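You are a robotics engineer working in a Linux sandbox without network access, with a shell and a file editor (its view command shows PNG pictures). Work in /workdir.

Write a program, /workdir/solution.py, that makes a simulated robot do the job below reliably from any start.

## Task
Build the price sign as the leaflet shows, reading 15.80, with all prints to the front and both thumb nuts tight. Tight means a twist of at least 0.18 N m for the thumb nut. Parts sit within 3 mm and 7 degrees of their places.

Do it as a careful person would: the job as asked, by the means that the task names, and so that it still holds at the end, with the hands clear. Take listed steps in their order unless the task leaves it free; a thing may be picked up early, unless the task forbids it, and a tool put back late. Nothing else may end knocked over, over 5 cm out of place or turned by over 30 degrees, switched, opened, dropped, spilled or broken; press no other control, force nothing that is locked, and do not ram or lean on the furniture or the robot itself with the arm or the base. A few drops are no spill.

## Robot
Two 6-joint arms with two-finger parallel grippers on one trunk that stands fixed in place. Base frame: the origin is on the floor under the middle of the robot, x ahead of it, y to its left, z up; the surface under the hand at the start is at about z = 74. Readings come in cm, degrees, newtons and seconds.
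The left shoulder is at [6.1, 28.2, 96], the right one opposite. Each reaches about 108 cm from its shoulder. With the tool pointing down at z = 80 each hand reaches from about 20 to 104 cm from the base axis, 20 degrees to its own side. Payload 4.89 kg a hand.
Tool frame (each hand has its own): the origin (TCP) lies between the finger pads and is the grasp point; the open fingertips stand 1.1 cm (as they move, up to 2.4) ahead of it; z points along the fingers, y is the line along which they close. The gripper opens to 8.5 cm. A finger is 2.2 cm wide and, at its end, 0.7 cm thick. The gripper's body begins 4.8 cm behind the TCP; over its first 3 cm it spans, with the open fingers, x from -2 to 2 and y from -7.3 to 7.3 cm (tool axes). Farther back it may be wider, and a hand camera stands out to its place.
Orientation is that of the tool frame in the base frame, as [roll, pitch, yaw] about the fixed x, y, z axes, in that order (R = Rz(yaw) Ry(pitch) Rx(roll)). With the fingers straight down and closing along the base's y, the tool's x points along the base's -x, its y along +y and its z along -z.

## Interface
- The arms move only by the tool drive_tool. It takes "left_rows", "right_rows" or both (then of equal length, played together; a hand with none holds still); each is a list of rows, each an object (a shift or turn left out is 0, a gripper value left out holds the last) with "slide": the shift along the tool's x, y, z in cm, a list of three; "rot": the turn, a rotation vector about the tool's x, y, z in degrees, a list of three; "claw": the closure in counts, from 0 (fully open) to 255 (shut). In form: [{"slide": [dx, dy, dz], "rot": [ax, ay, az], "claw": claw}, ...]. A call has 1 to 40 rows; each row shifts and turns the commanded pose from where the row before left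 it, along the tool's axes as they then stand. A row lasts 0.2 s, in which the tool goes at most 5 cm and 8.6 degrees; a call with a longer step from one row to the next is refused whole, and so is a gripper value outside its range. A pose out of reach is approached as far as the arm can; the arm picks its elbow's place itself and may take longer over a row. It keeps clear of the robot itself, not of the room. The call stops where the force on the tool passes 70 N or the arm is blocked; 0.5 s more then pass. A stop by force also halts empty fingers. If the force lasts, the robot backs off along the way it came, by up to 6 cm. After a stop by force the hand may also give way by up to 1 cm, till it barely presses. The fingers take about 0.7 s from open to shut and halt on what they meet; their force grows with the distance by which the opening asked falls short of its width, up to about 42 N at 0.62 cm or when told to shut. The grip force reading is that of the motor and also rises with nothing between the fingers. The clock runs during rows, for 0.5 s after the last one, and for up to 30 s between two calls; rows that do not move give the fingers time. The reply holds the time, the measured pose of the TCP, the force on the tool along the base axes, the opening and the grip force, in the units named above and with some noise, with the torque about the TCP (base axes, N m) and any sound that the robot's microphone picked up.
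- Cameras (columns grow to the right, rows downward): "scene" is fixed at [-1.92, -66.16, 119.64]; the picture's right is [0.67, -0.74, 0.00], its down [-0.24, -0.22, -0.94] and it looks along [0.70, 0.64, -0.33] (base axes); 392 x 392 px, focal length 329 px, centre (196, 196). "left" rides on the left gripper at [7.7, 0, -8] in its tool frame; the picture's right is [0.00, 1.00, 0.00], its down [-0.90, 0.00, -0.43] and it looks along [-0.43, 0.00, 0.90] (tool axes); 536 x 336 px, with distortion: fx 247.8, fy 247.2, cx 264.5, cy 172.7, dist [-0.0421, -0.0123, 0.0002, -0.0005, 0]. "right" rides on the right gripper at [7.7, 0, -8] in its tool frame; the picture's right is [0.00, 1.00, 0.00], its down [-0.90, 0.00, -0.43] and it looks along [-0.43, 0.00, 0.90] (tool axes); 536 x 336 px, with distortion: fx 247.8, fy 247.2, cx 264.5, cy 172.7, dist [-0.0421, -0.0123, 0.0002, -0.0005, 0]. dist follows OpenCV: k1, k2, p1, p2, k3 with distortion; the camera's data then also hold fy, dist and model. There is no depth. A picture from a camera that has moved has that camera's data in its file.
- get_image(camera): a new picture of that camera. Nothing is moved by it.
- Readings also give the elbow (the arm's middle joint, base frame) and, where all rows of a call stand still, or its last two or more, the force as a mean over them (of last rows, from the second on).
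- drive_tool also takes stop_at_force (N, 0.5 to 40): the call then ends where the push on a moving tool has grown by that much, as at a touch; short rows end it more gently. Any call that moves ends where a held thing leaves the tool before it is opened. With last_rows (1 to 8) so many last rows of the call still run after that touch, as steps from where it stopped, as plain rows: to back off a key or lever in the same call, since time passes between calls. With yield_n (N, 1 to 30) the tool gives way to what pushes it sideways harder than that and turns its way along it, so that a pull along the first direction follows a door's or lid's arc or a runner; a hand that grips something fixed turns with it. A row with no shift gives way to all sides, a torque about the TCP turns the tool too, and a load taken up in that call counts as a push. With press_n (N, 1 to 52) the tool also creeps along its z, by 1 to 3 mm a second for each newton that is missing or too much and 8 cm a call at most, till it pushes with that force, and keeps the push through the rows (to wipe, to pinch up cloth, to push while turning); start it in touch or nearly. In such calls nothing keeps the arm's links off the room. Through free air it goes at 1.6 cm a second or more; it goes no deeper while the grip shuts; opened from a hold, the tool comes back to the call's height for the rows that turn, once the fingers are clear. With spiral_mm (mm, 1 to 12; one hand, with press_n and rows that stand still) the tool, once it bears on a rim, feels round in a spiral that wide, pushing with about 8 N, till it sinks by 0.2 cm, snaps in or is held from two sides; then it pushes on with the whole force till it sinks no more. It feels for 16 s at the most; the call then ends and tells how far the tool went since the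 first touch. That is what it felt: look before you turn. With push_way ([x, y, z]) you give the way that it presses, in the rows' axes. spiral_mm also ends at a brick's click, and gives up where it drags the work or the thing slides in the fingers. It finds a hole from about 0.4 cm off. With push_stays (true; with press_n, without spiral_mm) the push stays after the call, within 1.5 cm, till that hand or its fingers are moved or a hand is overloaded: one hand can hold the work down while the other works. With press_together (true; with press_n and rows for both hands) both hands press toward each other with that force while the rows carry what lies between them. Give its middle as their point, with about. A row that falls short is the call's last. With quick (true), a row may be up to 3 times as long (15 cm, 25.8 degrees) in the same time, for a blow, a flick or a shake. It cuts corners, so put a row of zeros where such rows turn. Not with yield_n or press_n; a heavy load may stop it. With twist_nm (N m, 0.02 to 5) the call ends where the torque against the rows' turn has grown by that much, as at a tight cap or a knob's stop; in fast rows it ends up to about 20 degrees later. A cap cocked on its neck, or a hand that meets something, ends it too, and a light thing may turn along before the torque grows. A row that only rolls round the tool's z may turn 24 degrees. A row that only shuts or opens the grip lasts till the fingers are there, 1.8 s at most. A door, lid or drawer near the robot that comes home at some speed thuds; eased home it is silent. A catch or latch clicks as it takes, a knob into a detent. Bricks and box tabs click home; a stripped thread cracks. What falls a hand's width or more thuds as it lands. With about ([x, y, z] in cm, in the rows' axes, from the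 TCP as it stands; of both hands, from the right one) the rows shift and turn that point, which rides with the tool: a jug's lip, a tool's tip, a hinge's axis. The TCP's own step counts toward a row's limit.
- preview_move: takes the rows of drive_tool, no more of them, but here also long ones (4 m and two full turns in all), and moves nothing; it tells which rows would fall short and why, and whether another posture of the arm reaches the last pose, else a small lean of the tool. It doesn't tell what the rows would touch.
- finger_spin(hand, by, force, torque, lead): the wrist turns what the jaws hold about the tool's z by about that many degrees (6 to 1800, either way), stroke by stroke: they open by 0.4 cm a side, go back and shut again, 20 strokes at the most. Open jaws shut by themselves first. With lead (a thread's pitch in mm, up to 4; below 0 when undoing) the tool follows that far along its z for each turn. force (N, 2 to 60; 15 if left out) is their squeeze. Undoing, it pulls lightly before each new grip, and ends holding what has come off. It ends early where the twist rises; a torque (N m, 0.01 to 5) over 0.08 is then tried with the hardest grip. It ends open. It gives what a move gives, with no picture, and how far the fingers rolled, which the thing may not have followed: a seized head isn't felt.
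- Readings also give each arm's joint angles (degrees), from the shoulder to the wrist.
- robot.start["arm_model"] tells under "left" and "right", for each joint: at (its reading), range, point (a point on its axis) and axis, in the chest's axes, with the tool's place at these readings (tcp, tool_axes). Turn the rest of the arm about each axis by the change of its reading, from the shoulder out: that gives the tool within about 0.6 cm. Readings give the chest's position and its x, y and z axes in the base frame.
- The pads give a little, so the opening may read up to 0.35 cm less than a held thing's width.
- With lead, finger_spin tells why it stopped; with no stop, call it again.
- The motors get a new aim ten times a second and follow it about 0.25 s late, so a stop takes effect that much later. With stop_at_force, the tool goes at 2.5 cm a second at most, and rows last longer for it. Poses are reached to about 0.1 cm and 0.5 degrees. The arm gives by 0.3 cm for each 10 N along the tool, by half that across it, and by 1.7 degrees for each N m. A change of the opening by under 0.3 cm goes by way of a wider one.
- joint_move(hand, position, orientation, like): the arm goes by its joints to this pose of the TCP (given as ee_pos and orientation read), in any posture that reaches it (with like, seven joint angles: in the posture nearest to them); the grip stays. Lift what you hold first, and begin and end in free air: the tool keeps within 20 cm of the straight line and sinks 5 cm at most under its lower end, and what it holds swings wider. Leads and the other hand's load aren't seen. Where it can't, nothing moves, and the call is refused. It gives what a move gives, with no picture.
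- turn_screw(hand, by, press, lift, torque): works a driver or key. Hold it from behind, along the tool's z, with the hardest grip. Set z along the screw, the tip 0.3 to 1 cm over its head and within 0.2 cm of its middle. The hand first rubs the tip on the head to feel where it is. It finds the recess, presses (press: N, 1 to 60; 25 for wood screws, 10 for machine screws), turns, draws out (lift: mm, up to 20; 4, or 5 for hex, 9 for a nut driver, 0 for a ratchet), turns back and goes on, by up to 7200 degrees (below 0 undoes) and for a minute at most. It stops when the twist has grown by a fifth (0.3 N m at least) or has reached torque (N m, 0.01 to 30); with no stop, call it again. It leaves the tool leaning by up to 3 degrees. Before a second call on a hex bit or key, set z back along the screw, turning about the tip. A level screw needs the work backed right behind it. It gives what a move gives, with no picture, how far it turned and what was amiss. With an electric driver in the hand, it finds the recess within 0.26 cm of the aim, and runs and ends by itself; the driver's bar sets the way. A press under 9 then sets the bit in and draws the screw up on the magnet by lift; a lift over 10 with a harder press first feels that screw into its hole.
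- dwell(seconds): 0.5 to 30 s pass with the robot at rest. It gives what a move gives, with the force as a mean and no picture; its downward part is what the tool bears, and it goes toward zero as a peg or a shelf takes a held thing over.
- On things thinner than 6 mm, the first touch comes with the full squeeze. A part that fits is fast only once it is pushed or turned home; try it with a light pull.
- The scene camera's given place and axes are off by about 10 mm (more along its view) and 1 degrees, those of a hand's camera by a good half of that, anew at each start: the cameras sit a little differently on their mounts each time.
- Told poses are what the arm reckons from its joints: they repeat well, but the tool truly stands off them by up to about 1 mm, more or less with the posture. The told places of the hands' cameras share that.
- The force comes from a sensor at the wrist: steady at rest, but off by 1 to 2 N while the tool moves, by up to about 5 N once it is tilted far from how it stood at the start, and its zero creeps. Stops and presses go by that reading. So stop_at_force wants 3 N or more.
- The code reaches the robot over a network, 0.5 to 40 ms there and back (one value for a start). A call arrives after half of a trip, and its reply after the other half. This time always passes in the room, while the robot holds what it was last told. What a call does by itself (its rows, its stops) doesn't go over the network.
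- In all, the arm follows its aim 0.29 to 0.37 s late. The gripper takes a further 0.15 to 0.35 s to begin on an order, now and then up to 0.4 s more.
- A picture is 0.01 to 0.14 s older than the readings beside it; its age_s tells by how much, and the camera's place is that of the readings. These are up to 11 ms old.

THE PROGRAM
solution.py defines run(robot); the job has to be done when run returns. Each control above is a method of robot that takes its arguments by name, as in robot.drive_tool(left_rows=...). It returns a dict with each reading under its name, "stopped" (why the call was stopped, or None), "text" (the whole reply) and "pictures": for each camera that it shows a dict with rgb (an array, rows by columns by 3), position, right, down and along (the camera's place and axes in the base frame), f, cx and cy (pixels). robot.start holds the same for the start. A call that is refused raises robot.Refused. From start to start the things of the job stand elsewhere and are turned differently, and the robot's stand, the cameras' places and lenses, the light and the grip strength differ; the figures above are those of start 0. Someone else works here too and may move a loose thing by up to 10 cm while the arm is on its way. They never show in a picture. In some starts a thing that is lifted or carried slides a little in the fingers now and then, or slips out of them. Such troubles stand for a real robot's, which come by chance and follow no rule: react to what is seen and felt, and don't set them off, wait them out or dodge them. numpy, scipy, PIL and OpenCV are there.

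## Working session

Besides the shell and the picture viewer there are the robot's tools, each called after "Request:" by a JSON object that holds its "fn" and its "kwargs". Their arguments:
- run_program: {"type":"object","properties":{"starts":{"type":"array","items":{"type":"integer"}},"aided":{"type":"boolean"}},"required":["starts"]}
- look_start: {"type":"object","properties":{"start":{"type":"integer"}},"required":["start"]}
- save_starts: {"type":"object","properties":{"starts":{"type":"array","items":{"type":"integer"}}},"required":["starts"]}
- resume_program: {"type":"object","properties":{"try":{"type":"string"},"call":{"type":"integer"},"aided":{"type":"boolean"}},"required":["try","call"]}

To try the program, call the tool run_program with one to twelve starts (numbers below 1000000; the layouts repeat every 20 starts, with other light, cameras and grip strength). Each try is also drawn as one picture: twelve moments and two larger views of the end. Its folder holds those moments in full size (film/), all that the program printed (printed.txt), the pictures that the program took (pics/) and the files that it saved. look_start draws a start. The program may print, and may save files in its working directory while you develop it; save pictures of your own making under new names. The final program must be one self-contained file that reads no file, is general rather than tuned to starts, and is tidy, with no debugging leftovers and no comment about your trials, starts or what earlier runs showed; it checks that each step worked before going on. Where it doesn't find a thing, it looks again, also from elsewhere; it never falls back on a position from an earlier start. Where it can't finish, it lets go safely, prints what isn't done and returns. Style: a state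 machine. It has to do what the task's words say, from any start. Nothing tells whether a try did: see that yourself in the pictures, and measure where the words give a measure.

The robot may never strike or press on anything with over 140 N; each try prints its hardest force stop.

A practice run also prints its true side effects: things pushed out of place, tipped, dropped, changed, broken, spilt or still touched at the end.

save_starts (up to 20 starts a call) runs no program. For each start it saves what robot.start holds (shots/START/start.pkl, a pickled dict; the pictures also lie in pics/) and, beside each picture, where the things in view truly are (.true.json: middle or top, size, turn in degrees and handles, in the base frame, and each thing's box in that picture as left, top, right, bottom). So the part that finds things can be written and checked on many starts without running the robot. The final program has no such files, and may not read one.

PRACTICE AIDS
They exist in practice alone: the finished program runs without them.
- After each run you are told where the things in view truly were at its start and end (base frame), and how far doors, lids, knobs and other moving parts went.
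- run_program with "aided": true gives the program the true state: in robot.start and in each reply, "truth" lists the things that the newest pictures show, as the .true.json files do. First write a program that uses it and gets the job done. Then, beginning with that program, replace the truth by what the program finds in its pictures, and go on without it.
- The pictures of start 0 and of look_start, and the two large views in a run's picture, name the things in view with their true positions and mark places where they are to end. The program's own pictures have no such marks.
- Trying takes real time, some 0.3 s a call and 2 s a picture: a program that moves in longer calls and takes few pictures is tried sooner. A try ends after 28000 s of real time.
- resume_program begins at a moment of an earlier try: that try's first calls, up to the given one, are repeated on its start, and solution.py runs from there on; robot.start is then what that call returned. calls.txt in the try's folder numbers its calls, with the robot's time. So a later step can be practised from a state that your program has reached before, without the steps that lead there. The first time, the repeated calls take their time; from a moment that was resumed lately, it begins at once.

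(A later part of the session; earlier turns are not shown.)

```bash
cd /workdir; cat src/c_fit.py src/d_parts.py
```

```text
# ---------------------------------------------------------------- fitting shapes to edges

class Body:
    """A rigid thing: its solids and its pose."""

    def __init__(self, solids, pose):
        self.solids, self.pose = solids, pose


class Edges:
    """The edges that a body should show in a view, and where the picture has them."""

    def __init__(self, view, body, others, spacing=4.0, clear=2.2):
        self.view, self.body = view, body
        pose, eye = body.pose, view.pose[:3, 3]
        points, ways, owner = [np.empty((0, 3))], [np.empty((0, 3))], [np.empty(0, int)]
        for k, solid in enumerate(body.solids):
            if solid.material != UNKNOWN:
                local = apply(inv(pose @ solid.pose), eye)
                p, w = outline(solid, local, spacing * np.linalg.norm(local) / view.camera.focal[0])
                points.append(apply(solid.pose, p))
                ways.append(w @ solid.pose[:3, :3].T)
                owner.append(np.full(len(p), k))
        self.points, self.ways, self.owner = np.vstack(points), np.vstack(ways), np.concatenate(owner)
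        self.contrast = np.zeros((len(self.points), 3))
        self.sides = np.zeros((len(self.points), 2), int)
        at, across = self.project()
        depth = apply(inv(view.pose) @ pose, self.points)[:, 2]
        keep = view.camera.inside(at, 4) & (depth > 2)
        self.select(keep)
        at, across, depth = at[keep], across[keep], depth[keep]
        placed = [(b.pose, s) for b in [body] + list(others) for s in b.solids]
        placed += [(view.tool @ view.slip, s) for s in view.masks]
        probes = at[:, None] + across[:, None] * np.array([-clear, -0.1, 0.1, clear])[:, None]
        far, material, normal = cast(eye, view.rays(probes.reshape(-1, 2)), placed)
        far, material, normal = far.reshape(-1, 4), material.reshape(-1, 4), normal.reshape(-1, 4, 3)
        self.sides = material[:, 1:3]
        self.contrast = edge_contrast(material[:, 1], normal[:, 1], material[:, 2], normal[:, 2])
        plain = [(material[:, i] == material[:, j]) & ((normal[:, i] * normal[:, j]).sum(1) > 0.9)
                 for i, j in ((0, 1), (2, 3))]
        visible = np.abs(far[:, 1:3].min(1) - depth) < 0.1
        self.select(plain[0] & plain[1] & visible & (material != UNKNOWN).all(1) & self.contrast.any(1))
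        self.found = np.zeros((len(self.points), 2))
        self.across = np.zeros((len(self.points), 2))
        self.strength = np.zeros(len(self.points))

    def select(self, keep):
        for name in ('points', 'ways', 'owner', 'contrast', 'sides'):
            setattr(self, name, getattr(self, name)[keep])

    def project(self):
        T = inv(self.view.pose) @ self.body.pose
        at = self.view.camera.pixels(apply(T, self.points))
        way = self.view.camera.pixels(apply(T, self.points + 0.01 * self.ways)) - at
        way /= np.linalg.norm(way, axis=1, keepdims=True) + 1e-12
        return at, np.c_[-way[:, 1], way[:, 0]]

    def search(self, reach):
        """Look across each edge, reach pixels either way, for the step in colour."""
        if not len(self.points):
            return
        at, self.across = self.project()
        way = np.c_[self.across[:, 1], -self.across[:, 0]]
        t = np.arange(-reach - 1.5, reach + 1.6, 0.5)
        line = at[:, None] + t[:, None] * self.across[:, None]
        rgb = sum(self.view.sample(line + s * way[:, None]) for s in (-1.2, 0.0, 1.2)) / 3
        level = np.einsum('ntc,nc->nt', rgb, self.contrast)
        slope = level[:, 4:] + level[:, 3:-1] - level[:, 1:-3] - level[:, :-4]
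        t = t[2:-2]
        peaks = (slope[:, 1:-1] >= slope[:, :-2]) & (slope[:, 1:-1] > slope[:, 2:])
        score = np.where(peaks, slope[:, 1:-1], 0) / (1 + (t[1:-1] / reach) ** 2)
        k, n = score.argmax(1) + 1, np.arange(len(at))
        a, b, c = slope[n, k - 1], slope[n, k], slope[n, k + 1]
        offset = t[k] + 0.25 * np.clip((a - c) / np.minimum(a - 2 * b + c, -1e-6), -1, 1)
        self.found = at + offset[:, None] * self.across
        self.strength = np.where(score.max(1) > 0, np.clip((b - 6) / 24, 0, 1), 0)

    def misses(self):
        T = inv(self.view.pose) @ self.body.pose
        return ((self.view.camera.pixels(apply(T, self.points)) - self.found) * self.across).sum(1)

    def slopes(self, G):
        """How the misses change as the edges take a step in the frame G (given in the camera's frame)."""
        X = apply(inv(self.view.pose) @ self.body.pose, self.points)
        camera = self.view.camera
        g = np.stack([((camera.pixels(X + 1e-3 * e) - camera.pixels(X)) * self.across).sum(1) * 1e3
                      for e in np.eye(3)], 1) @ G[:3, :3]
        return np.c_[g, np.cross(apply(inv(G), X), g)]


def edge_contrast(first, first_normal, second, second_normal):
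    """The unit colour direction that rises from the first face to the second (zero: no useful edge)."""
    def colour(material, normal):
        return PALETTE[material] * np.where(normal[:, 2:] > 0.7, 1.0, 0.65)

    a, b = colour(first, first_normal), colour(second, second_normal)
    step = b - a
    ground = PALETTE[TABLE] / np.linalg.norm(PALETTE[TABLE])
    hue = step - (step @ ground)[:, None] * ground
    shadow_proof = ((first == TABLE) | (second == TABLE)) & (np.linalg.norm(hue, axis=1) > 22)
    step = np.where(shadow_proof[:, None], hue, step)
    size = np.linalg.norm(step, axis=1, keepdims=True)
    return np.where(size > 22, step / np.maximum(size, 1e-6), 0.0)


class Fit:
    """Least squares on edges. free maps each body to the spread allowed about its present pose;
    mount and slip do the same for the cameras' mounts and for the told pose of each view."""

    def __init__(self, views, free, others=(), mount=None, slip=None, reaches=(6, 3, 2), spacing=4.0):
        self.unknowns = [(body, 'pose', s) for body, s in free.items()]
        if mount is not None:
            self.unknowns += [(c, 'mount', mount) for c in {id(v.camera): v.camera for v in views}.values()]
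        if slip is not None:
            self.unknowns += [(v, 'slip', slip) for v in views]
        self.priors = [getattr(thing, name) for thing, name, _ in self.unknowns]
        self.edges = []
        for reach in reaches:
            self.edges = [Edges(v, b, [o for o in list(free) + list(others) if o is not b], spacing)
                          for v in views for b in free]
            for e in self.edges:
                e.search(reach)
            for scale in (0.6, 0.35, 0.25):
                self.improve(max(0.35, reach * scale))

    def improve(self, scale):
        n = 6 * len(self.unknowns)
        H, g = np.zeros((n, n)), np.zeros(n)
        for k, (thing, name, allowed) in enumerate(self.unknowns):
            rows = np.arange(6 * k, 6 * k + 6)
            H[rows, rows] = 1 / allowed ** 2
            g[rows] = frame_step(inv(self.priors[k]) @ getattr(thing, name)) / allowed ** 2
        for e in self.edges:
            if not len(e.points):
                continue
            miss, J = e.misses(), np.zeros((len(e.points), n))
            for k, (thing, _, _) in enumerate(self.unknowns):
                if thing is e.body:
                    J[:, 6 * k:6 * k + 6] = e.slopes(inv(e.view.pose) @ e.body.pose)
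                elif thing is e.view.camera:
                    J[:, 6 * k:6 * k + 6] = -e.slopes(np.eye(4))
                elif thing is e.view:
                    J[:, 6 * k:6 * k + 6] = -e.slopes(inv(e.view.camera.mount))
            weight = e.strength / (1 + (miss / scale) ** 2) ** 2 / 0.6 ** 2
            H += J.T @ (J * weight[:, None])
            g += J.T @ (miss * weight)
        step = -np.linalg.solve(H, g)
        for k, (thing, name, _) in enumerate(self.unknowns):
            setattr(thing, name, getattr(thing, name) @ step_frame(step[6 * k:6 * k + 6]))

    def support(self, body, view=None):
        """The share of the body's edges that the pictures confirm, in the worse of its x and y."""
        seen, expected = np.zeros(2), np.full(2, 1.0)
        for e in self.edges:
            if e.body is body and view in (None, e.view) and len(e.points):
                weight = e.slopes(inv(e.view.pose) @ body.pose)[:, :2] ** 2
                weight /= weight.sum(1, keepdims=True) + 1e-6
                seen += weight[(np.abs(e.misses()) < 1.3) & (e.strength > 0.15)].sum(0)
                expected += weight.sum(0)
        return float((seen / expected).min())


def snap(body, views, others, steps):
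    """Give the body that one of the small steps (six-vectors) after which the views show most of its edges."""
    votes = -1e-3 * np.abs(steps).sum(1)
    for view in views:
        e = Edges(view, body, others, 5.0)
        if len(e.points):
            at, across = e.project()
            T = inv(view.pose) @ body.pose
            moves = [view.camera.pixels(apply(T @ step_frame(1e-3 * unit), e.points)) - at for unit in np.eye(6)]
            spots = np.round(at + np.tensordot(steps, np.array(moves) * 1e3, 1)).astype(int)
            spots = np.clip(spots, 0, view.camera.size - 1)
            wanted = (across[:, :, None] * e.contrast[:, None, :]).reshape(-1, 6).astype(np.float32)
            rise = np.einsum('snk,nk->sn', view.gradient[spots[..., 1], spots[..., 0]], wanted)
            votes += np.clip((rise - 1.5) / 7, 0, 1).sum(1)
    body.pose = body.pose @ step_frame(steps[votes.argmax()])


def step_grid(*reaches_and_counts):
    """All steps on a grid, given as (reach, count) for each of the six freedoms."""
    ticks = [np.linspace(-reach, reach, count) for reach, count in reaches_and_counts]
    return np.stack(np.meshgrid(*ticks), -1).reshape(-1, 6) * spread(1, 1, 1, 1, 1, 1)


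# ---------------------------------------------------------------- the kit
# Every part has its origin in the middle of its foot, x along the sign in the way of reading,
# y to the back and z up. A post's groove lies on its +x side.

TABLE_HEIGHT = 74.0
PLATE, POCKET_RIM, SOCKET_RIM, POST_X = 1.6, 2.8, 4.4, 13.3
TILE_HEIGHT, POST_HEIGHT, STUD_HEIGHT = 7.0, 16.0, 18.4
RACK_FLOOR, RACK_RIM = 0.8, 2.0
RACK_SLOTS = (-9.9, -3.3, 3.3, 9.9)
POCKETS = {'1': -9.87, '5': -5.77, '.': -2.57, '8': 0.63, '0': 4.73, 'unit': 9.23}
TILE_WIDTHS = {'.': 1.6, 'unit': 4.2}


def base_solids():
    solids = [box('orange', both(30.28), both(8.9), (0.35, 1.46)),
              box('white', both(10.05), both(1.25, -3.4), (1.63, 1.65)),
              box('black', both(23.4), both(1.48), (PLATE, 2.73)),
              box('unknown', both(23.8), both(0.8), (2.6, 2.74))]
    for x in (-POST_X, POST_X):
        solids += [box('black', both(2.87, x), both(2.87), (PLATE, 4.35)),
                   box('unknown', both(2.2, x), both(2.2), (4.2, 4.36))]
    return solids


def tile_solids(name):
    if name == 'unread':
        return [box('unknown', both(4.2), both(0.8), (0, TILE_HEIGHT))]
    width = TILE_WIDTHS.get(name, 3.4)
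    solids = [box('red' if name == 'unit' else 'yellow', both(width - 0.04), both(0.79), (0.02, 6.97))]
    return solids + [box('unknown', both(width - 0.9), (-0.41, -0.39), (1.3, 6.3))]


def post_solids():
    return [box('steel', (-1, 0.4), both(2), (0, 15.97)), box('steel', (0.4, 1), both(2), (0, 7)),
            box('steel', (0.4, 1), (-1, -0.53), (7, 15.97)), box('steel', (0.4, 1), (0.53, 1), (7, 15.97)),
            box('unknown', (0.4, 0.98), both(1.06), (7, 15.4)), rod('unknown', 0, 0, 0.33, (15.97, STUD_HEIGHT))]


def bar_solids():
    return [box('black', both(24.36), both(1.78), (0.06, 1.34)), box('black', both(25.55), both(0.37), (0.1, 1.35))]


def board_solids():
    return [box('white', both(25.55), both(0.41), (0, 7.18)), box('teal', both(24.3), (-0.215, -0.2), (0.25, 6.98)),
            box('unknown', both(23), (-0.225, -0.2), (0.8, 6.3))]


def rail_solids():
    return [box('orange', both(29.17), both(2.39), (0.04, 1.18)), box('black', both(3.08), both(1.07), (1.18, 2.57)),
            box('unknown', both(2.4), both(0.5), (2.5, 2.58))] + \
           [rod('hole', x, 0, 0.36, (1.17, 1.19)) for x in (-POST_X, POST_X)]


def nut_solids():
    return [rod('black', 0, 0, 1.28, (0.6, 1.52)), rod('black', 0, 0, 0.93, (0, 0.6)),
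            rod('hole', 0, 0, 0.3, (1.58, 1.6))]


def star_solids():
    return [box('red', both(2.37), both(0.38), (0, 3)), box('unknown', both(4.4), (-0.2, -0.18), (4, 6.4))] + \
           [box('red', both(5.03), both(0.38), both(5.03), shift(z=5.2) @ turn('y', 45 + 30 * k)) for k in range(3)]


def rack_solids(length, slot):
    return [box('wood', both(length - 0.05), (s * slot / 2, s * 2.2), (0.6, 1.95)) for s in (-1, 1)] + \
           [box('unknown', both(length - 0.1), both(4.3), (0, 0.6))]


def post_holder_solids():
    return [box('wood', both(11.97), both(5.98), (0, 0.74))] + \
           [box('wood', both(3.7, x), both(3.7), (0.74, 2.97)) for x in (-3.5, 3.5)]


def leaflet_solids():
    return [box('paper', both(42), (0, 0.2), (0, 29.7), turn('x', -27)),
            box('unknown', both(39), (-0.02, 0), (1.5, 28.2), turn('x', -27))]


def finger_tip(opening):
    """How far the fingertips stand ahead of the grasp point."""
    return 2.4 - 1.3 * (max(opening, 0.0) / 8.5) ** 2.5


def finger_solids(opening):
    tip, y, solids = finger_tip(opening), opening / 2, [box('unknown', both(5.0), both(7.6), (-12, -4.6))]
    for s in (-1, 1):
        solids += [box('unknown', both(2.3), (s * (y - 0.03), s * (y + 0.78)), (tip - 4, tip + 0.05)),
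                   box('unknown', both(1.9), (s * (y + 0.7), s * (y + 1.5)), (tip - 5, tip - 0.7)),
                   box('unknown', both(4.2), (s * (y + 0.1), s * (y + 2.4)), (-9, tip - 3.2)),
                   box('unknown', both(3.2), (s * y, s * max(y + 5.0, 6.6)), (-9, tip - 3.7))]
    return solids
```

```bash
cd /workdir; cat src/e_arm.py src/f_map.py
```

```text
# ---------------------------------------------------------------- arms

ROOM = 1.5
FELL_SHORT = 'it fell short'


class Trouble(Exception):
    """A step did not go as planned."""


def say(*words):
    print(*words, flush=True)


class Chain:
    """The joints of one arm."""

    def __init__(self, model, chest):
        self.used = [k for k, axis in enumerate(model['axis']) if any(axis)]
        self.rest, self.range = (np.array(model[key], float)[self.used] for key in ('at', 'range'))
        self.points = apply(chest, np.array(model['point'])[self.used])
        self.axes = np.array(model['axis'], float)[self.used] @ chest[:3, :3].T
        self.axes /= np.linalg.norm(self.axes, axis=1, keepdims=True)
        self.tool = chest @ frame(model['tcp'], Rotation.from_matrix(np.array(model['tool_axes']).T).as_matrix())
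        self.range[:, 0] += 3
        self.range[:, 1] -= 3
        self.range[2, 0] += 9

    def forward(self, joints):
        turns = Rotation.from_rotvec(self.axes * np.radians(joints - self.rest)[:, None]).as_matrix()
        R, t = np.eye(3), np.zeros(3)
        points, axes = np.empty((6, 3)), np.empty((6, 3))
        for k in range(6):
            points[k], axes[k] = R @ self.points[k] + t, R @ self.axes[k]
            R = R @ turns[k]
            t = points[k] - R @ self.points[k]
        return frame(t, R) @ self.tool, points, axes

    def solve(self, goal, joints):
        """The joints next to the given ones that reach the goal, and their places; None if there are none."""
        for _ in range(25):
            T, points, axes = self.forward(joints)
            error = np.r_[goal[:3, 3] - T[:3, 3], 20 * cv2.Rodrigues(goal[:3, :3] @ T[:3, :3].T)[0].ravel()]
            if np.abs(error).max() < 0.05:
                inside = (joints > self.range[:, 0]).all() and (joints < self.range[:, 1]).all()
                return (joints, points) if inside else None
            J = np.r_[np.cross(axes, T[:3, 3] - points).T, 20 * axes.T]
            step = np.degrees(np.linalg.solve(J.T @ J + 0.5 * np.eye(6), J.T @ error))
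            joints = joints + step * min(1.0, 25 / np.abs(step).max())
        return None


def hand_balls(opening):
    """The hand, its camera and its wrist as balls (x, y, z, radius) in the tool frame."""
    tip, y = finger_tip(opening), opening / 2
    half = [(x, y + 0.35, tip - z, 0.38) for x in (-0.75, 0.75) for z in (0.38, 1.2, 2.1, 3.0)]
    half += [(0, y + 0.6, tip - z, 0.85) for z in (1.6, 2.8)]
    half += [(x, y + 1.1, tip - 4.4, 1.1) for x in (-1, 1)]
    half += [(0, min(y + 2.8, 5.8), tip - 5.8, 1.6), (0, 5.2, -7.8, 2.0), (0, 2.8, -6.9, 2.0)]
    balls = half + [(x, -y, z, r) for x, y, z, r in half]
    balls += [(0, 0, -z, 4.1) for z in (11.7, 14.5, 17.5, 20.5)]
    return np.array(balls + [(0, 0, -6.9, 2.0), (8.1, 0, -9.0, 2.4), (5, 0, -11, 1.6)])


def bounds(solids):
    """The lowest and the highest corner of a box round the solids."""
    signs = np.array([(x, y, z) for x in (-1, 1) for y in (-1, 1) for z in (-1, 1)])
    corners = np.vstack([apply(s.pose, signs * s.half) for s in solids])
    return corners.min(0), corners.max(0)


def body_balls(body):
    low, high = bounds(body.solids)
    grid = np.meshgrid(*(np.linspace(a + 0.15, b - 0.15, max(2, int((b - a) / 1.2) + 1)) for a, b in zip(low, high)))
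    points = apply(body.pose, np.stack(grid, -1).reshape(-1, 3))
    return np.c_[points, np.full(len(points), 0.15)]


class Obstacles:
    """Boxes to keep clear of, and the table."""

    def __init__(self, bodies, floor):
        boxes = [(b.pose @ b.solids[0].pose, *bounds([s.moved(inv(b.solids[0].pose)) for s in b.solids])) for b in bodies]
        frames = np.array([inv(T @ frame((low + high) / 2)) for T, low, high in boxes]).reshape(-1, 4, 4)
        self.turns, self.shifts = frames[:, :3, :3].transpose(0, 2, 1), frames[:, None, :3, 3]
        self.halves = np.array([(high - low) / 2 for _, low, high in boxes]).reshape(-1, 1, 3)
        self.floor = floor

    def clearance(self, balls):
        outside = np.abs(balls[:, :3] @ self.turns + self.shifts) - self.halves
        distance = np.linalg.norm(np.maximum(outside, 0), axis=2) + np.minimum(outside.max(2), 0)
        return (distance.min(0, initial=99.0) - balls[:, 3]).min()

    def height(self, balls, cruise):
        return (balls[:, 2] - balls[:, 3]).min() - max(self.floor, TABLE_HEIGHT + cruise)


def between(A, B, count):
    """count poses from A to B, without A."""
    spin = Rotation.from_matrix(A[:3, :3].T @ B[:3, :3]).as_rotvec()
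    return [frame(A[:3, 3] + (B[:3, 3] - A[:3, 3]) * k / count,
                  A[:3, :3] @ Rotation.from_rotvec(spin * k / count).as_matrix()) for k in range(1, count + 1)]


def line(A, B, stride=3.5, swing=8.0):
    distance, angle = gap(A, B)
    return between(A, B, max(1, int(np.ceil(max(distance / stride, angle / swing) - 1e-6))))


def heading(T):
    """The turn of a hand about the vertical; 0 has its camera toward the robot."""
    return float(np.degrees(np.arctan2(-T[0, 1], T[1, 1])))


def sweep(A, B, about):
    """Poses from A to B on a straight line, turning by the given angle about the vertical."""
    lean = frame(rot=(turn('z', -about) @ B)[:3, :3], pos=B[:3, 3])
    distance, angle = gap(A, lean)
    count = max(1, int(np.ceil(max(distance / 3.5, (angle + abs(about)) / 8.0))))
    return [frame(T[:3, 3], turn('z', about * (k + 1) / count)[:3, :3] @ T[:3, :3])
            for k, T in enumerate(between(A, lean, count))]


class Arm:
    """One arm with its hand and camera."""

    def __init__(self, robot, side):
        self.robot, self.side = robot, side
        start = robot.start
        self.chain = Chain(start['arm_model'][side], frame(start['chest position'], np.array(start['chest axes']).T))
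        self.read(start)
        self.aim = self.pose
        self.load, self.held_width = None, 0.0
        picture = robot.get_image(camera=side)['pictures'][side]
        axes = Rotation.from_matrix(np.column_stack([picture[k] for k in ('right', 'down', 'along')])).as_matrix()
        self.camera = Camera(picture, inv(self.pose) @ frame(picture['position'], axes))

    def read(self, reply):
        def value(name):
            return np.array(reply[f'{self.side}_{name}'], float)

        self.pose = frame(value('ee_pos'), Rotation.from_euler('xyz', value('orientation'), degrees=True).as_matrix())
        self.opening, self.squeeze = float(value('opening')), float(value('gripper_force'))
        self.force, self.torque = value('ft_force'), value('torque')
        self.joints = value('joint angles')[self.chain.used]
        self.stopped, self.text = reply['stopped'], reply['text']

    def look(self):
        rgb = self.robot.get_image(camera=self.side)['pictures'][self.side]['rgb']
        masks = finger_solids(self.opening)
        if self.load is not None:
            masks += [Solid('unknown', self.load.pose @ s.pose, s.half + 0.1, s.is_round) for s in self.load.solids]
        return View(self.camera, rgb, self.pose, masks)

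    def drive(self, rows, **options):
        self.read(self.robot.drive_tool(**{f'{self.side}_rows': rows}, **options))
        if self.stopped:
            self.aim = self.pose
        if self.lost_load:
            raise Trouble('the part slipped out of the fingers')

    @property
    def lost_load(self):
        return self.load is not None and self.opening < self.held_width / 2

    def follow(self, path, **options):
        """Go through the poses, one a row. False if something stopped the arm."""
        for first in range(0, len(path), 40):
            rows = []
            for T in path[first:first + 40]:
                step = frame_step(inv(self.aim) @ T)
                rows.append({'slide': step[:3].tolist(), 'rot': np.degrees(step[3:]).tolist()})
                self.aim = T
            self.drive(rows, **options)
            if self.stopped:
                return False
            distance, angle = gap(self.aim, self.pose)
            if distance > 1.0 or angle > 3.0:
                self.aim, self.stopped = self.pose, FELL_SHORT
                return False
        return True

    def slide(self, goal, stride=3.5, **options):
        return self.follow(line(self.aim, goal, stride), **options)

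    def feel(self, goal, force=6.0, stride=0.1):
        """Creep to the goal. False if the hand met something on the way."""
        return self.slide(goal, stride, stop_at_force=force)

    def weigh(self):
        """The load on the tool at rest, in newtons."""
        self.drive([{}, {}, {}])
        return -self.force[2]

    def settle(self, goal, point=(0, 0, 0), within=0.03):
        """Work against the joints' friction till the point (tool frame) is at its goal, seen from above."""
        for attempt in range(8):
            miss = apply(goal, point) - apply(self.pose, point)
            spin = Rotation.from_matrix(goal[:3, :3] @ self.pose[:3, :3].T).as_rotvec()
            square = np.degrees(np.abs(spin)).max() < 0.25 + 0.03 * attempt
            if square and np.hypot(*miss[:2]) < within * (1 + 0.1 * attempt) and abs(miss[2]) < 0.12:
                break
            gain = 1.0 if np.linalg.norm(miss) > 0.15 else 0.7
            centre = frame(apply(self.aim, point))
            nudge = step_frame(np.r_[gain * miss, (0.0 if square else gain) * spin])
            self.insist(self.slide(centre @ nudge @ inv(centre) @ self.aim, 1.0))

    def open(self, width=8.5):
        self.drive([{'claw': int(np.clip(round((8.53 - width) / 0.0334), 0, 255))}])

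    def shut(self):
        self.drive([{'claw': 255}])

    def balls(self, T, joint_places, opening=None, load=None):
        balls = hand_balls(self.opening if opening is None else opening)
        if load is not None:
            balls = np.vstack([balls, load])
        elbow, wrist, cross = joint_places[2:5]
        links = [(*(wrist + (elbow - wrist) * k / 5), 5.0 if k < 5 else 7.5) for k in range(6)]
        links += [(*p, 4.8) for p in (cross, (cross + wrist) / 2, apply(T, (0, 0, -24.2)))]
        return np.vstack([np.c_[apply(T, balls[:, :3]), balls[:, 3]], links])

    def reach(self, goal):
        """The joints and their places at the goal; None if it is out of reach."""
        joints = self.joints.copy()
        bearing = np.degrees(np.arctan2(*(goal[:2, 3] - self.chain.points[0, :2])[::-1]))
        pan = bearing * self.chain.axes[0, 2]
        roll = wrap(pan - heading(goal) * self.chain.axes[0, 2])
        joints[[0, 1, 2, 3, 4, 5]] = pan, 15, 90, 105, 90, np.clip(roll, -150, 150)
        for extra in (0, -360, 360):
            found = self.chain.solve(goal, joints + [0, 0, 0, 0, 0, extra])
            if found is not None or abs(roll) < 130:
                break
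        return found

    def room(self, path, obstacles, joints, enough=-99.0, opening=None, cruise=0.0):
        """The least clearance along the path, and the joints at its end; (-99, None) if it can't be followed."""
        load = None if self.load is None else body_balls(self.load)
        least = 99.0
        for T in path:
            found = self.chain.solve(T, joints)
            if found is None:
                return -99.0, None
            joints = found[0]
            balls = self.balls(T, found[1], opening, load)
            least = min(least, obstacles.clearance(balls), obstacles.height(balls, cruise) + 1.0)
            if least < enough:
                break
        return least, joints

    def route(self, goal, obstacles):
        """A path to the goal: up, across (round things, if need be) and down. None if there is none."""
        there = self.reach(goal)
        if there is None:
            return None
        start = self.aim
        about = wrap(heading(goal) - heading(start))
        wanted = ((there[0][0] - self.joints[0]) - (there[0][5] - self.joints[5])) * self.chain.axes[0, 2]
        about += 360 * round((wanted - about) / 360)
        first = min(ROOM, self.room([start], obstacles, self.joints)[0] - 0.15)
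        last = min(ROOM, self.room([goal], obstacles, there[0])[0] - 0.15)
        if last < 0:
            return None
        span = goal[:2, 3] - start[:2, 3]
        aside = np.array([-span[1], span[0]]) / max(np.linalg.norm(span), 1e-6)
        lowest = min(start[2, 3], goal[2, 3])
        cruise = 0 if np.linalg.norm(span) < 2 else 9 if self.load is None else 3.5
        options = [(rise, cap, bow) for rise in (0, 3, 6, 9, 12, 16, 20, 25, 31) for cap in (99, 9, 3)
                   for bow in (0, -7, 7, -14, 14) if cap == 99 or cap < rise]
        for rise, cap, bow in sorted(options, key=lambda o: o[0] + 1.5 * abs(o[2]) + 6 * (o[1] < 99)):
            high, over = (shift(z=np.clip(lowest + rise - T[2, 3], 0, cap)) @ T for T in (start, goal))
            across = sweep(high, over, about)
            if bow or cap < 99:
                half = (len(across) + 1) // 2
                middle = shift(*(aside * bow), max(0, lowest + rise - across[half - 1][2, 3])) @ across[half - 1]
                part = about * half / len(across)
                across = sweep(high, middle, part) + sweep(middle, over, about - part)
            legs = [(line(start, high), first, 0), (across, ROOM, cruise), (line(over, goal), last, 0)]
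            joints, path, previous = self.joints, [], start
            for leg, enough, height in legs:
                fine = [T for A, B in zip([previous] + leg, leg) for T in line(A, B, 1.8, 8.5)]
                least, joints = self.room(fine, obstacles, joints, enough, cruise=height)
                if least < enough:
                    break
                if max(gap(previous, leg[-1])) > 1e-3:
                    path += leg + [leg[-1]]
                previous = leg[-1]
            else:
                return path or [goal]
        return None

    def travel(self, goal, obstacles):
        path = self.route(goal, obstacles)
        if path is None:
            raise Trouble(f'the {self.side} arm has no free way to {np.round(goal[:3, 3], 1)}')
        self.insist(self.follow(path))

    def insist(self, arrived):
        if not arrived:
            raise Trouble(f'the {self.side} arm was stopped: {self.stopped}')

    def facing(self, target, yaw, distance, lean=0.0, above=8.0):
        """The tool pose from which the camera sees the target at that distance, a little above the picture's middle."""
        R = turn('z', yaw) @ turn('y', lean) @ DOWN
        ray = np.array([0, -np.sin(np.radians(above)), np.cos(np.radians(above))])
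        return frame(np.asarray(target) - apply(R @ self.camera.mount, ray * distance), R[:3, :3])


# ---------------------------------------------------------------- finding things on the table

def open_sight(view):
    """1 where the picture shows the room, 0 where it shows the hand itself."""
    width, height = view.camera.size
    grid = np.stack(np.meshgrid(np.arange(2, width, 4), np.arange(2, height, 4)), -1)
    depth = cast(view.pose[:3, 3], view.rays(grid.reshape(-1, 2)), [(view.tool, s) for s in view.masks])[0]
    free = cv2.erode(np.isinf(depth).reshape(grid.shape[:2]).astype(np.uint8), np.ones((3, 3)))
    return cv2.resize(free, (width, height), interpolation=cv2.INTER_NEAREST).astype(np.float32)


def ramp(value, low, high):
    return np.clip((value - low) / (high - low), 0, 1)


def tints(rgb):
    """How much each pixel, balanced on the table's colour, looks like each of the kit's colours (0 to 1)."""
    r, g, b = np.moveaxis(rgb, -1, 0)
    total = r + g + b + 20
    warm, ruddy = (r - b) / total - 0.045, (r - g) / total - 0.016
    depth, hue = np.hypot(warm, ruddy), np.degrees(np.arctan2(ruddy, warm))

    def around(middle, width):
        return ramp(np.abs(hue - middle), width + 5, width)

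    yellow, red = ramp(depth, 0.08, 0.22) * around(-2, 12), ramp(depth, 0.12, 0.35) * around(52, 11)
    plain = ramp(depth, 0.2, 0.11)
    return {'orange': ramp(depth, 0.2, 0.4) * around(31, 6), 'yellow': yellow, 'red': red,
            'print': np.maximum(ramp(depth, 0.15, 0.3) * around(25, 38) * (1 - around(28, 4)), yellow),
            'wood': ramp(depth, 0.04, 0.11) * ramp(depth, 0.36, 0.28) * around(22, 9),
            'teal': ramp(-ruddy, 0.04, 0.12), 'cool': ramp(-warm, 0.015, 0.04), 'plain': plain,
            'white': ramp(-warm, 0.015, 0.035) * ramp(total, 330, 430) * plain, 'table': ramp(depth, 0.04, 0.02),
            'dark': ramp(total, 370, 250) * plain * ramp(-warm, 0.0, 0.03)}


def table_colour(views):
    """The colour that the table has in these views."""
    return np.median(np.vstack([v.sample(pixels)[v.camera.inside(pixels) & (v.sample(pixels, open_sight(v)) > 0.9)]
                                for v in views for pixels in [v.pixels(TABLE_SPOTS)]]), 0)


TABLE_SPOTS = np.array([(x, y, TABLE_HEIGHT) for x in range(30, 80, 2) for y in range(-50, 52, 2)], float)


class Patch:
    """A rectangle at height z that should have a tint, which a ring round it (from that far out) should lack.
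    An upright one is a cut through a face that need not show in every view."""

    def __init__(self, tint, z, xs, ys, ring=0.5, upright=False):
        self.tint, self.z, self.xs, self.ys, self.ring, self.upright = tint, z, xs, ys, ring, upright

    def kernel(self, yaw, cell):
        reach = np.hypot(np.abs(self.xs).max(), np.abs(self.ys).max()) + (self.ring or 0) + 2
        ticks = np.arange(-int(reach / cell), int(reach / cell) + 1) * cell
        c, s = np.cos(np.radians(yaw)), np.sin(np.radians(yaw))
        x, y = c * ticks + s * ticks[:, None], c * ticks[:, None] - s * ticks
        outside = np.maximum(np.maximum(self.xs[0] - x, x - self.xs[1]), np.maximum(self.ys[0] - y, y - self.ys[1]))
        inner = ramp(outside, cell / 2, -cell / 2)
        if self.ring is None:
            return (inner / inner.sum()).astype(np.float32)
        ring = ramp(np.abs(outside - self.ring - 0.6), 0.6 + cell / 2, 0.6 - cell / 2)
        return (inner / inner.sum() - ring / ring.sum()).astype(np.float32)


class Map:
    """What several views show of a stretch of the table, laid out as seen from above."""

    def __init__(self, views, xs, ys, cell=0.4):
        self.views, self.cell = views, cell
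        self.xs, self.ys = np.arange(*xs, cell), np.arange(*ys, cell)
        self.sights = [open_sight(v) for v in views]
        self.tints = [tints(cv2.GaussianBlur(v.rgb, (0, 0), 0.8)) for v in views]
        self.levels = {}

    def layer(self, tint, z, power=1):
        """The mean of a tint over the level z above the table; masked where no view shows it.
        A higher power favours the views that show the tint."""
        if z not in self.levels:
            x, y = np.meshgrid(self.xs, self.ys)
            points = np.stack([x, y, np.full_like(x, TABLE_HEIGHT + z)], -1)
            self.levels[z] = []
            for view, sight in zip(self.views, self.sights):
                pixels = view.pixels(points).astype(np.float32)
                nearness = (40 / np.linalg.norm(points - view.pose[:3, 3], axis=2)) ** 2
                self.levels[z].append((pixels, cv2.remap(sight, pixels, None, cv2.INTER_NEAREST) * nearness))
        total = sum(cv2.remap(image[tint], pixels, None, cv2.INTER_LINEAR) ** power * weight
                    for image, (pixels, weight) in zip(self.tints, self.levels[z]))
        weights = sum(weight for _, weight in self.levels[z])
        return np.ma.array((total / np.maximum(weights, 1e-3)) ** (1 / power), np.float32, mask=weights < 1e-3)

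    def search(self, patches, yaws, count=1, apart=5.0, allowed=None):
        """The best places for a pattern of patches, as (score, pose on the table)."""
        layers = [self.layer(p.tint, p.z, 3 if p.upright else 1).filled(0) for p in patches]
        best, turned = np.full(layers[0].shape, -1.0), np.zeros(layers[0].shape)
        for yaw in yaws:
            scores = [cv2.filter2D(layer, -1, p.kernel(yaw, self.cell), borderType=cv2.BORDER_CONSTANT)
                      for p, layer in zip(patches, layers)]
            score = np.prod(np.maximum(scores, 0.02), 0) ** (1 / len(patches))
            turned[score > best] = yaw
            best = np.maximum(best, score)
        x, y = np.meshgrid(self.xs, self.ys)
        if allowed is not None:
            best[~allowed(x, y)] = -1
        found = []
        for _ in range(count):
            k = np.unravel_index(best.argmax(), best.shape)
            found.append((float(best[k]), planar(x[k], y[k], TABLE_HEIGHT, turned[k])))
            best[np.hypot(x - x[k], y - y[k]) < apart] = -1
        return found


def left_edge(views):
    """The y at which the table ends on the left, where a wall may stand; far away if no edge shows."""
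    area = Map(views, (30, 95), (25, 90))
    steps = np.convolve(np.ma.diff(np.ma.median(area.layer('cool', 0.0), axis=1)).filled(0), np.ones(5), 'same')
    return float(area.ys[steps.argmax()]) if steps.max() > 0.25 else 90.0
```

```bash
cd /workdir; cat src/g_scene.py src/z_dev.py
```

```text
# ---------------------------------------------------------------- what stands where

SHAPES = {'base': base_solids, 'post': post_solids, 'bar': bar_solids, 'board': board_solids, 'rail': rail_solids,
          'nut': nut_solids, 'star': star_solids, 'leaflet': leaflet_solids, 'post rack': post_holder_solids,
          'tile rack': lambda: rack_solids(26, 0.92), 'board rack': lambda: rack_solids(24, 0.5),
          'star rack': lambda: rack_solids(9, 0.5)}
LOADS = {'tile rack': [('tile', x, 0) for x in RACK_SLOTS], 'post rack': [('post', -3.5, 0), ('post', 3.5, 180)],
         'board rack': [('board', 0, 0)], 'star rack': [('star', 0, 0)]}
PATCHES = {
    'base': [Patch('orange', 1.5, both(30.3), both(8.9)), Patch('plain', 1.5, both(10), both(1.1, -3.4), None)],
    'rail': [Patch('orange', 1.2, both(29.2), both(2.4))],
    'bar': [Patch('dark', 1.2, both(24.4), both(1.8)), Patch('plain', 1.2, both(24.4), both(6), None)],
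    'nut': [Patch('dark', 1.2, both(2.1), both(2.1)), Patch('plain', 1.2, both(6), both(6), None)],
    'tile rack': [Patch('wood', 2.0, both(26), both(4.4))],
    'star rack': [Patch('wood', 2.0, both(9), both(4.4))],
    'board rack': [Patch('wood', 2.0, both(24), both(4.4))],
    'post rack': [Patch('wood', 0.8, both(12), both(6))],
    'leaflet': [Patch('white', 0.8, both(42), (0.2, 1.4), None), Patch('table', 0, both(42), (-2.5, -0.6), None),
                Patch('white', 4, both(42), (-1, 5))],
}
RIDER_PATCHES = {'tile': ('print', 2.0), 'star': ('red', 6.0), 'board': ('cool', 24.0)}
KIT = ('base', 'leaflet', 'tile rack', 'tile rack', 'star rack', 'board rack', 'post rack', 'rail', 'bar', 'nut', 'nut')
LEAST_MATCH = {'base': 0.27, 'leaflet': 0.14, 'tile rack': 0.45, 'star rack': 0.48, 'board rack': 0.27,
               'post rack': 0.28, 'rail': 0.5, 'bar': 0.52, 'nut': 0.68}
ON_TABLE = spread(1.5, 1.5, 0.03, 0.03, 0.03, 8)


class Thing(Body):
    """A part, a rack or the base. What stands in a carrier moves with it."""

    def __init__(self, kind, pose, carrier=None):
        self.kind, self.carrier, self.placed, self.home = kind, carrier, False, None
        self.name = 'unread' if kind == 'tile' else kind
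        super().__init__(tile_solids(self.name) if kind == 'tile' else SHAPES[kind](), pose)

    def label(self, name):
        if self.kind == 'tile':
            self.name, self.solids = name, tile_solids(name)

    @property
    def height(self):
        return bounds(self.solids)[1][2]

    @property
    def root(self):
        return self.carrier or self


class Scene:
    """The things found so far, and the walls."""

    def __init__(self):
        self.things, self.left_edge = [], 80.0

    @property
    def back_edge(self):
        """The table reaches at least as far as the leaflet's stand."""
        return min([t.pose[0, 3] + 21 for t in self.every('leaflet')] + [115.0])

    def walls(self):
        return [Body([box('unknown', (-60, 160), (0, 30), (0, 220))], shift(y=self.left_edge)),
                Body([box('unknown', (0, 30), (-160, 160), (0, 220))], shift(x=self.back_edge))]

    def map(self, views):
        return Map(views, (24, self.back_edge - 4), (-56, self.left_edge - 1))

    def every(self, kind):
        return [t for t in self.things if t.kind == kind]

    def riders(self, thing):
        return [t for t in self.things if t.carrier is thing]

    def whole(self, thing):
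        """The thing and what stands in it, as one body."""
        extra = [s.moved(inv(thing.pose) @ t.pose) for t in self.riders(thing) for s in t.solids]
        return Body(thing.solids + extra, thing.pose)

    def move(self, thing, pose):
        for rider in self.riders(thing):
            rider.pose = pose @ inv(thing.pose) @ rider.pose
        thing.pose = pose

    def around(self, thing):
        """What else may hide the thing in a picture."""
        return [t for t in self.things
                if thing not in (t, t.carrier) and np.linalg.norm(t.pose[:2, 3] - thing.pose[:2, 3]) < 35]

    def refine(self, thing, views, reach):
        """Fit a thing that is within reach (cm) of its pose to the views; gives the share of confirmed edges."""
        body, others = self.whole(thing), self.around(thing)
        length, still = np.ptp(bounds(thing.solids), axis=0)[0], (0, 1)
        swing = still if thing.kind == 'nut' else (min(12, 70 * reach / length), 9)
        snap(body, views, others, step_grid((reach, 17), (reach, 17), still, still, still, swing))
        fit = Fit(views, {body: ON_TABLE}, others, reaches=(4, 2.5))
        self.move(thing, planar(*body.pose[:2, 3], TABLE_HEIGHT, yaw_of(body.pose)))
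        return fit.support(body)

    def measure(self, part, view):
        """How a part sits in the sign: the share of its edges that the view confirms, and its pose in its seat."""
        base = part.carrier
        sign, was = self.whole(base), part.pose
        Fit([view], {sign: spread(0.2, 0.2, 0.1, 0.2, 0.2, 0.5)}, self.around(base), reaches=(4, 2.5))
        seat = sign.pose @ inv(base.pose) @ was
        others = [Body(t.solids, sign.pose @ inv(base.pose) @ t.pose) if t.root is base else t for t in self.around(part)]
        body, still = Body(part.solids, seat @ shift(z=0.5)), (0, 1)
        snap(body, [view], others, step_grid((0.4, 9), still, (0.8, 17), still, still, still))
        fit = Fit([view], {body: spread(0.5, 0.08, 0.5, 1, 2, 1)}, others, reaches=(3, 2))
        return fit.support(body), inv(seat) @ body.pose

    def free_place(self, part, near):
        """A pose on the table with room all round the part, as close as may be to the given one."""
        others = Obstacles(self.things + self.walls(), TABLE_HEIGHT)
        places = [planar(x, y, TABLE_HEIGHT, yaw_of(near)) for x in range(34, 76, 3) for y in range(-36, 37, 3)]

        def merit(place):
            room = others.clearance(body_balls(Body(part.solids, place)))
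            return min(room, 11.0) - 0.05 * np.linalg.norm(place[:2, 3] - near[:2, 3])

        return max(places, key=merit)

    def patches(self, thing):
        patches = list(PATCHES[thing.kind])
        for rider in self.riders(thing):
            if rider.kind in RIDER_PATCHES and not rider.placed:
                tint, width = RIDER_PATCHES[rider.kind]
                patches.append(Patch(tint, 6.0, both(width, (inv(thing.pose) @ rider.pose)[0, 3]), both(0.7), None, True))
        return patches

    def vacant(self, thing, x, y):
        """Where on a grid the thing's middle could be without lying in another thing."""
        free = np.ones(x.shape, bool)
        for other in self.things:
            if other is not thing and other.carrier is None:
                low, high = bounds(other.solids)
                local = apply(inv(other.pose), np.stack([x, y, np.full_like(x, TABLE_HEIGHT)], -1))[..., :2]
                free &= (np.maximum(low[:2] - local, local - high[:2]) > 0.9).any(-1)
        return free

    def locate(self, thing, area, yaws, strictness=1.0):
        """Look for the thing in the mapped area and put it at the best match. False if nothing matches."""
        was, matches = thing.pose, []
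        count = 7 if thing.kind == 'leaflet' else 3
        for score, pose in area.search(self.patches(thing), yaws, count, 3.0, lambda x, y: self.vacant(thing, x, y)):
            if not matches or score > 0.7 * matches[0][1]:
                self.move(thing, pose)
                support = self.refine(thing, area.views, 2.0)
                vacant = self.vacant(thing, *thing.pose[:2, 3:]).all()
                matches.append((score * (support + 0.25) * vacant, score, thing.pose, support))
        best = max(matches, key=lambda match: match[0])
        thing.matches = matches
        found = best[0] > strictness * LEAST_MATCH[thing.kind]
        self.move(thing, best[2] if found else was)
        return found

    def discover(self, kind, area, strictness=1.0):
        """Add a thing of that kind, with what stands in it, if the area shows one."""
        thing = Thing(kind, np.eye(4))
        new = [thing] + [Thing(part, planar(x, 0, RACK_FLOOR, yaw), thing) for part, x, yaw in LOADS.get(kind, [])]
        self.things += new
        yaws = {'base': range(-180, 180, 3), 'nut': (0,), 'leaflet': range(-120, -59, 3)}.get(kind, range(-180, 0, 3))
        if not self.locate(thing, area, yaws, strictness):
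            self.things = [t for t in self.things if t not in new]

    def missing(self):
        kinds = list(KIT)
        for thing in self.things:
            if thing.kind in kinds:
                kinds.remove(thing.kind)
        return kinds


# ---------------------------------------------------------------- prints and grooves

SEGMENTS = {'a': (both(1.7), both(0.5, 6.1)), 'g': (both(1.7), both(0.5, 3.95)), 'd': (both(1.7), both(0.5, 1.8)),
            'f': (both(0.5, -0.95), (3.9, 6.0)), 'b': (both(0.5, 0.95), (3.9, 6.0)),
            'e': (both(0.5, -0.95), (1.9, 4.0)), 'c': (both(0.5, 0.95), (1.9, 4.0)),
            'i': (both(0.5), (1.9, 6.0)), 'p': (both(0.8), both(0.8, 2.0))}
GLYPHS = {'0': 'abcdef', '1': 'i', '2': 'abdeg', '3': 'abcdg', '4': 'bcfg', '5': 'acdfg', '6': 'acdefg', '7': 'abc',
          '8': 'abcdefg', '9': 'abcdfg', '.': 'p', 'unit': ''}


def face(view, part, xs, zs, y):
    """The tints on an upright plane of a part, in cells of a millimetre."""
    x, z = np.meshgrid(np.arange(*xs, 0.1), np.arange(*zs, 0.1))
    return tints(view.sample(view.pixels(apply(part.pose, np.stack([x, np.full_like(x, y), z], -1)))))


def tile_picture(name, printed):
    """How a tile's front or back looks: 1 for yellow, -1 for red, 0 for anything else."""
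    x, z = np.meshgrid(np.arange(-2.3, 2.31, 0.1), np.arange(1.4, 6.7, 0.1))
    picture = (np.abs(x) < TILE_WIDTHS.get(name, 3.4) / 2) * (-1.0 if name == 'unit' else 1.0)
    if printed and name == 'unit':
        picture[(np.abs(x) < 1.3) & (np.abs(z - 4.2) < 2.1)] = -0.55
    for xs, zs in (SEGMENTS[key] for key in GLYPHS[name] * printed):
        picture[(x > xs[0]) & (x < xs[1]) & (z > zs[0]) & (z < zs[1])] = -1
    return cv2.GaussianBlur(picture.astype(np.float32), (0, 0), 1.3)


def read_tile(view, tile):
    """What the view shows printed on a tile's front; None if nothing can be read there."""
    seen = face(view, tile, (-2.8, 2.81), (1.1, 7.0), -0.45)
    seen = (seen['yellow'] - seen['red']).astype(np.float32)
    choices = [(name, True) for name in GLYPHS] + [(name, False) for name in ('0', '.', 'unit')]
    errors = [cv2.matchTemplate(seen, picture, cv2.TM_SQDIFF).min() / picture.size
              for picture in (tile_picture(*choice) for choice in choices)]
    name, printed = choices[int(np.argmin(errors))]
    tile.errors = sorted(zip(np.round(errors, 3), choices))[:2]
    return name if printed and min(errors) < 0.25 else None


def read_front(view, part):
    """The name of a tile, the board or the star if the view shows its print on the front, else None."""
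    if part.kind == 'tile':
        return read_tile(view, part)
    if part.kind == 'board':
        part.errors = face(view, part, both(22), (2, 6.5), -0.2)['teal'].mean()
        return 'board' if face(view, part, both(22), (2, 6.5), -0.2)['teal'].mean() > 0.15 else None
    part.errors = face(view, part, both(3.6), (4.4, 6.0), -0.2)['red'].mean()
    return 'star' if face(view, part, both(3.6), (4.4, 6.0), -0.2)['red'].mean() < 0.8 else None


def groove_turn(views, post):
    """By how much to turn a post's frame to have its x toward the groove, which shows dark on its top."""
    spot = np.array([(x, y, POST_HEIGHT) for x in (0.62, 0.75, 0.88) for y in (-0.25, 0, 0.25)])
    levels = []
    for angle in (0, 90, 180, 270):
        points, seen = apply(post.pose @ turn('z', angle), spot), []
        for view in views:
            eye = view.pose[:3, 3]
            hiding = [(post.pose, post.solids[-1])] + [(view.tool, s) for s in view.masks]
            seen += list(view.sample(view.pixels(points)).mean(1)[cast(eye, points - eye, hiding)[0] > 1])
        levels.append(np.median(seen) if len(seen) > 3 else np.nan)
    post.errors = levels
    darkest = int(np.nanargmin(levels))
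    return 90 * darkest if levels[darkest] < 0.6 * levels[0] else 0


# ======================= development harness (never part of the final program)
import pickle, time, traceback, os


class Tap:
    def __init__(self, robot, calls=0):
        self._r, self.calls, self.log, self.start = robot, calls, [], robot.start
        self.Refused, self.truth, self.clock, self.label = robot.Refused, {}, 0.0, ''
        self.note(robot.start)

    def note(self, reply):
        for t in reply.get('truth') or []:
            if isinstance(t, dict):
                self.truth.setdefault(t['name'], [])
        seen = {}
        tr = reply.get('truth')
        if isinstance(tr, dict):
            tr = tr.get('things', [])
        for t in tr or []:
            seen.setdefault(t['name'], []).append(t)
        self.seen = seen or getattr(self, 'seen', {})
        self.clock = reply.get('clock', self.clock)

    def __getattr__(self, name):
        def call(**k):
            self.calls += 1
            t = time.time()
            r = getattr(self._r, name)(**k)
            self.note(r)
            extra = [x for x in r['text'].split('\n') if not x.startswith(('left', 'right', 'chest', 'clock', 'stopped', 'taken', 'fingers', 'strokes'))]
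            if extra and name != 'get_image': note('HEARD', self.calls, extra); print('HEARD', self.calls, self.label, extra)
            self.log.append((self.calls, name, self.label, k, {a: b for a, b in r.items() if a != 'pictures'}, time.time() - t))
            return r
        return call


def dump(job, tap, name):
    class P(pickle.Pickler):
        def persistent_id(self, o):
            if o is tap: return 'robot'
            if isinstance(o, type) and globals().get(o.__name__) is o and o.__module__ == Tap.__module__: return o.__name__
            if isinstance(o, np.ndarray) and o.ndim == 3 and o.shape[0] == 336: return 'image'
    with open(name, 'wb') as f: P(f).dump(job)


def undump(name, tap):
    class U(pickle.Unpickler):
        def persistent_load(self, p):
            return tap if p == 'robot' else np.zeros((336, 536, 3), np.float32) if p == 'image' else globals()[p]
    with open(name, 'rb') as f: return U(f).load()


NOTES = None


def note(*words):
    print('   ', *[np.round(w, 2) if isinstance(w, (float, np.ndarray)) else (w[0], round(w[1], 2)) if isinstance(w, tuple) and len(w) == 2 else w for w in words], flush=True, file=NOTES)


def brief(T):
    return np.round(np.r_[T[:3, 3], Rotation.from_matrix(T[:3, :3]).as_euler('xyz', degrees=True)], 2)


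TRUE_NAMES = {'number one tile': '1', 'number five tile': '5', 'decimal point tile': '.', 'number eight tile': '8',
              'number zero tile': '0', 'unit tile': 'unit', 'number six tile': '6', 'number three tile': '3',
              'grooved post': 'post', 'middle bar': 'bar', 'name board': 'board', 'top rail': 'rail',
              'thumb nut': 'nut', 'offer star': 'star', 'sign base': 'base', 'near tile holder': 'tile rack', 'far tile holder': 'tile rack',
              'post holder': 'post rack', 'star holder': 'star rack', 'name board holder': 'board rack'}
TRUE_HEIGHT = {'post': 18.4, 'bar': 1.4, 'board': 7.2, 'rail': 2.6, 'nut': 1.6, 'star': 8.8, 'base': 4.4, 'tile': 7.0, 'post rack': 3.0}


def true_pose(t):
    return planar(t['centre'][0], t['centre'][1], t['foot_top_z'][0], t['yaw'])


def where(job, thing):
    return job.arm.pose @ job.arm.load.pose if thing not in job.scene.things and job.arm.load is not None else thing.pose


def truth_of(job, thing):
    T = where(job, thing)
    c = apply(T, (0, 0, TRUE_HEIGHT.get(thing.kind, 2.0) / 2))
    found = [t for n, ts in job.robot.seen.items() if TRUE_NAMES.get(n) == thing.name for t in ts]
    if not found: return None
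    t = min(found, key=lambda t: np.linalg.norm(np.array(t['centre']) - c))
    twins = [o for o in job.scene.things if o.name == thing.name and o is not thing]
    if any(np.linalg.norm(o.pose[:2, 3] - t['centre'][:2]) < 1.5 for o in twins): return None
    return t, (np.array(t['centre']) - c) @ T[:3, :3], 0 if thing.kind == 'nut' else wrap(t['yaw'] - yaw_of(T), 180 if thing.kind in ('bar', 'rail') or 'rack' in thing.kind else 360)


def error(job, thing):
    r = truth_of(job, thing)
    return 'err ?' if r is None else f'err {r[1][0]:.2f} {r[1][1]:.2f} {r[1][2]:.2f} yaw {r[2]:.1f} tilt {r[0]["tilt"]}'


def look(job, where):
    if job.robot.seen and LOOK:
        job.arm.look(); check(job, where)


LOOK = True


def check(job, where):
    """compare all with the truth"""
    held = job.part if job.arm.load is not None else None
    for thing in job.scene.things + ([held] if held else []):
        r = truth_of(job, thing)
        if r is None: continue
        t, d, dy = r
        odd = np.linalg.norm(d) > (0.24 if thing is held else 0.35 if thing.placed else 0.7) or abs(dy) > 4 or t['tilt'] > (1 if thing is held else 4)
        key = np.round(d * 3).tolist() if thing is held else t['centre']
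        if odd and getattr(thing, 'told', None) != key:
            thing.told = key
            line = f'EVENT {job.robot.calls} {job.robot.label} {where}: {thing.name} {"held" if thing is held else ""} {error(job, thing)} {t["foot_top_z"]} open {job.arm.opening}'
            note(line); print(line)


def dev_recover(job):
    arm, part = job.arm, job.part
    arm.look()
    t = truth_of(job, part)
    line = f'DROP {part.name} from {brief(part.pose)} to {t and t[0]["centre"]} yaw {t and t[0]["yaw"]} tilt {t and t[0]["tilt"]} {t and t[0]["foot_top_z"]}'
    note(line); print(line)
    if t is None: return 'finish'
    t = t[0]
    if t['tilt'] > 6 or t['foot_top_z'][0] > 75:
        return 'finish'
    part.pose, part.carrier = true_pose(t), part.home[0] if t['foot_top_z'][0] > 74.5 else None
    return 'choose'


def run(robot):
    np.set_printoptions(precision=2, suppress=True, linewidth=200)
    global NOTES
    NOTES = open('notes.txt', 'w')
    t0 = time.time()
    if RESUME:
        tap = Tap(robot, int(RESUME.split('_')[-1][:-4]))
        job = undump('/workdir/runs/' + RESUME, tap)
    else:
        tap = Tap(robot)
        job = Job(tap)
    try:
        while job.state != 'end':
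            tap.label = f'{job.state} {getattr(job.part, "name", "")}'
            dump(job, tap, f'state_{job.state}_{tap.calls}.pkl') if job.state in DUMP else None
            print(f'[{tap.calls}] {tap.clock:.0f}s {tap.label}', flush=True, file=NOTES)
            if STOP and STOP(job): break
            job.advance()
    except Exception:
        traceback.print_exc(file=NOTES); NOTES.flush(); print('CRASH', tap.label, traceback.format_exc().strip().split('\n')[-1])
    pickle.dump(tap.log, open('log.pkl', 'wb'))
    dump(job, tap, f'state_last_{tap.calls}.pkl')
    print('step', job.step, 'calls', tap.calls, 'pictures', sum(l[1] == 'get_image' for l in tap.log), 'real', round(time.time() - t0), 'own', round(time.time() - t0 - sum(l[-1] for l in tap.log)), 'clock', tap.clock)
```

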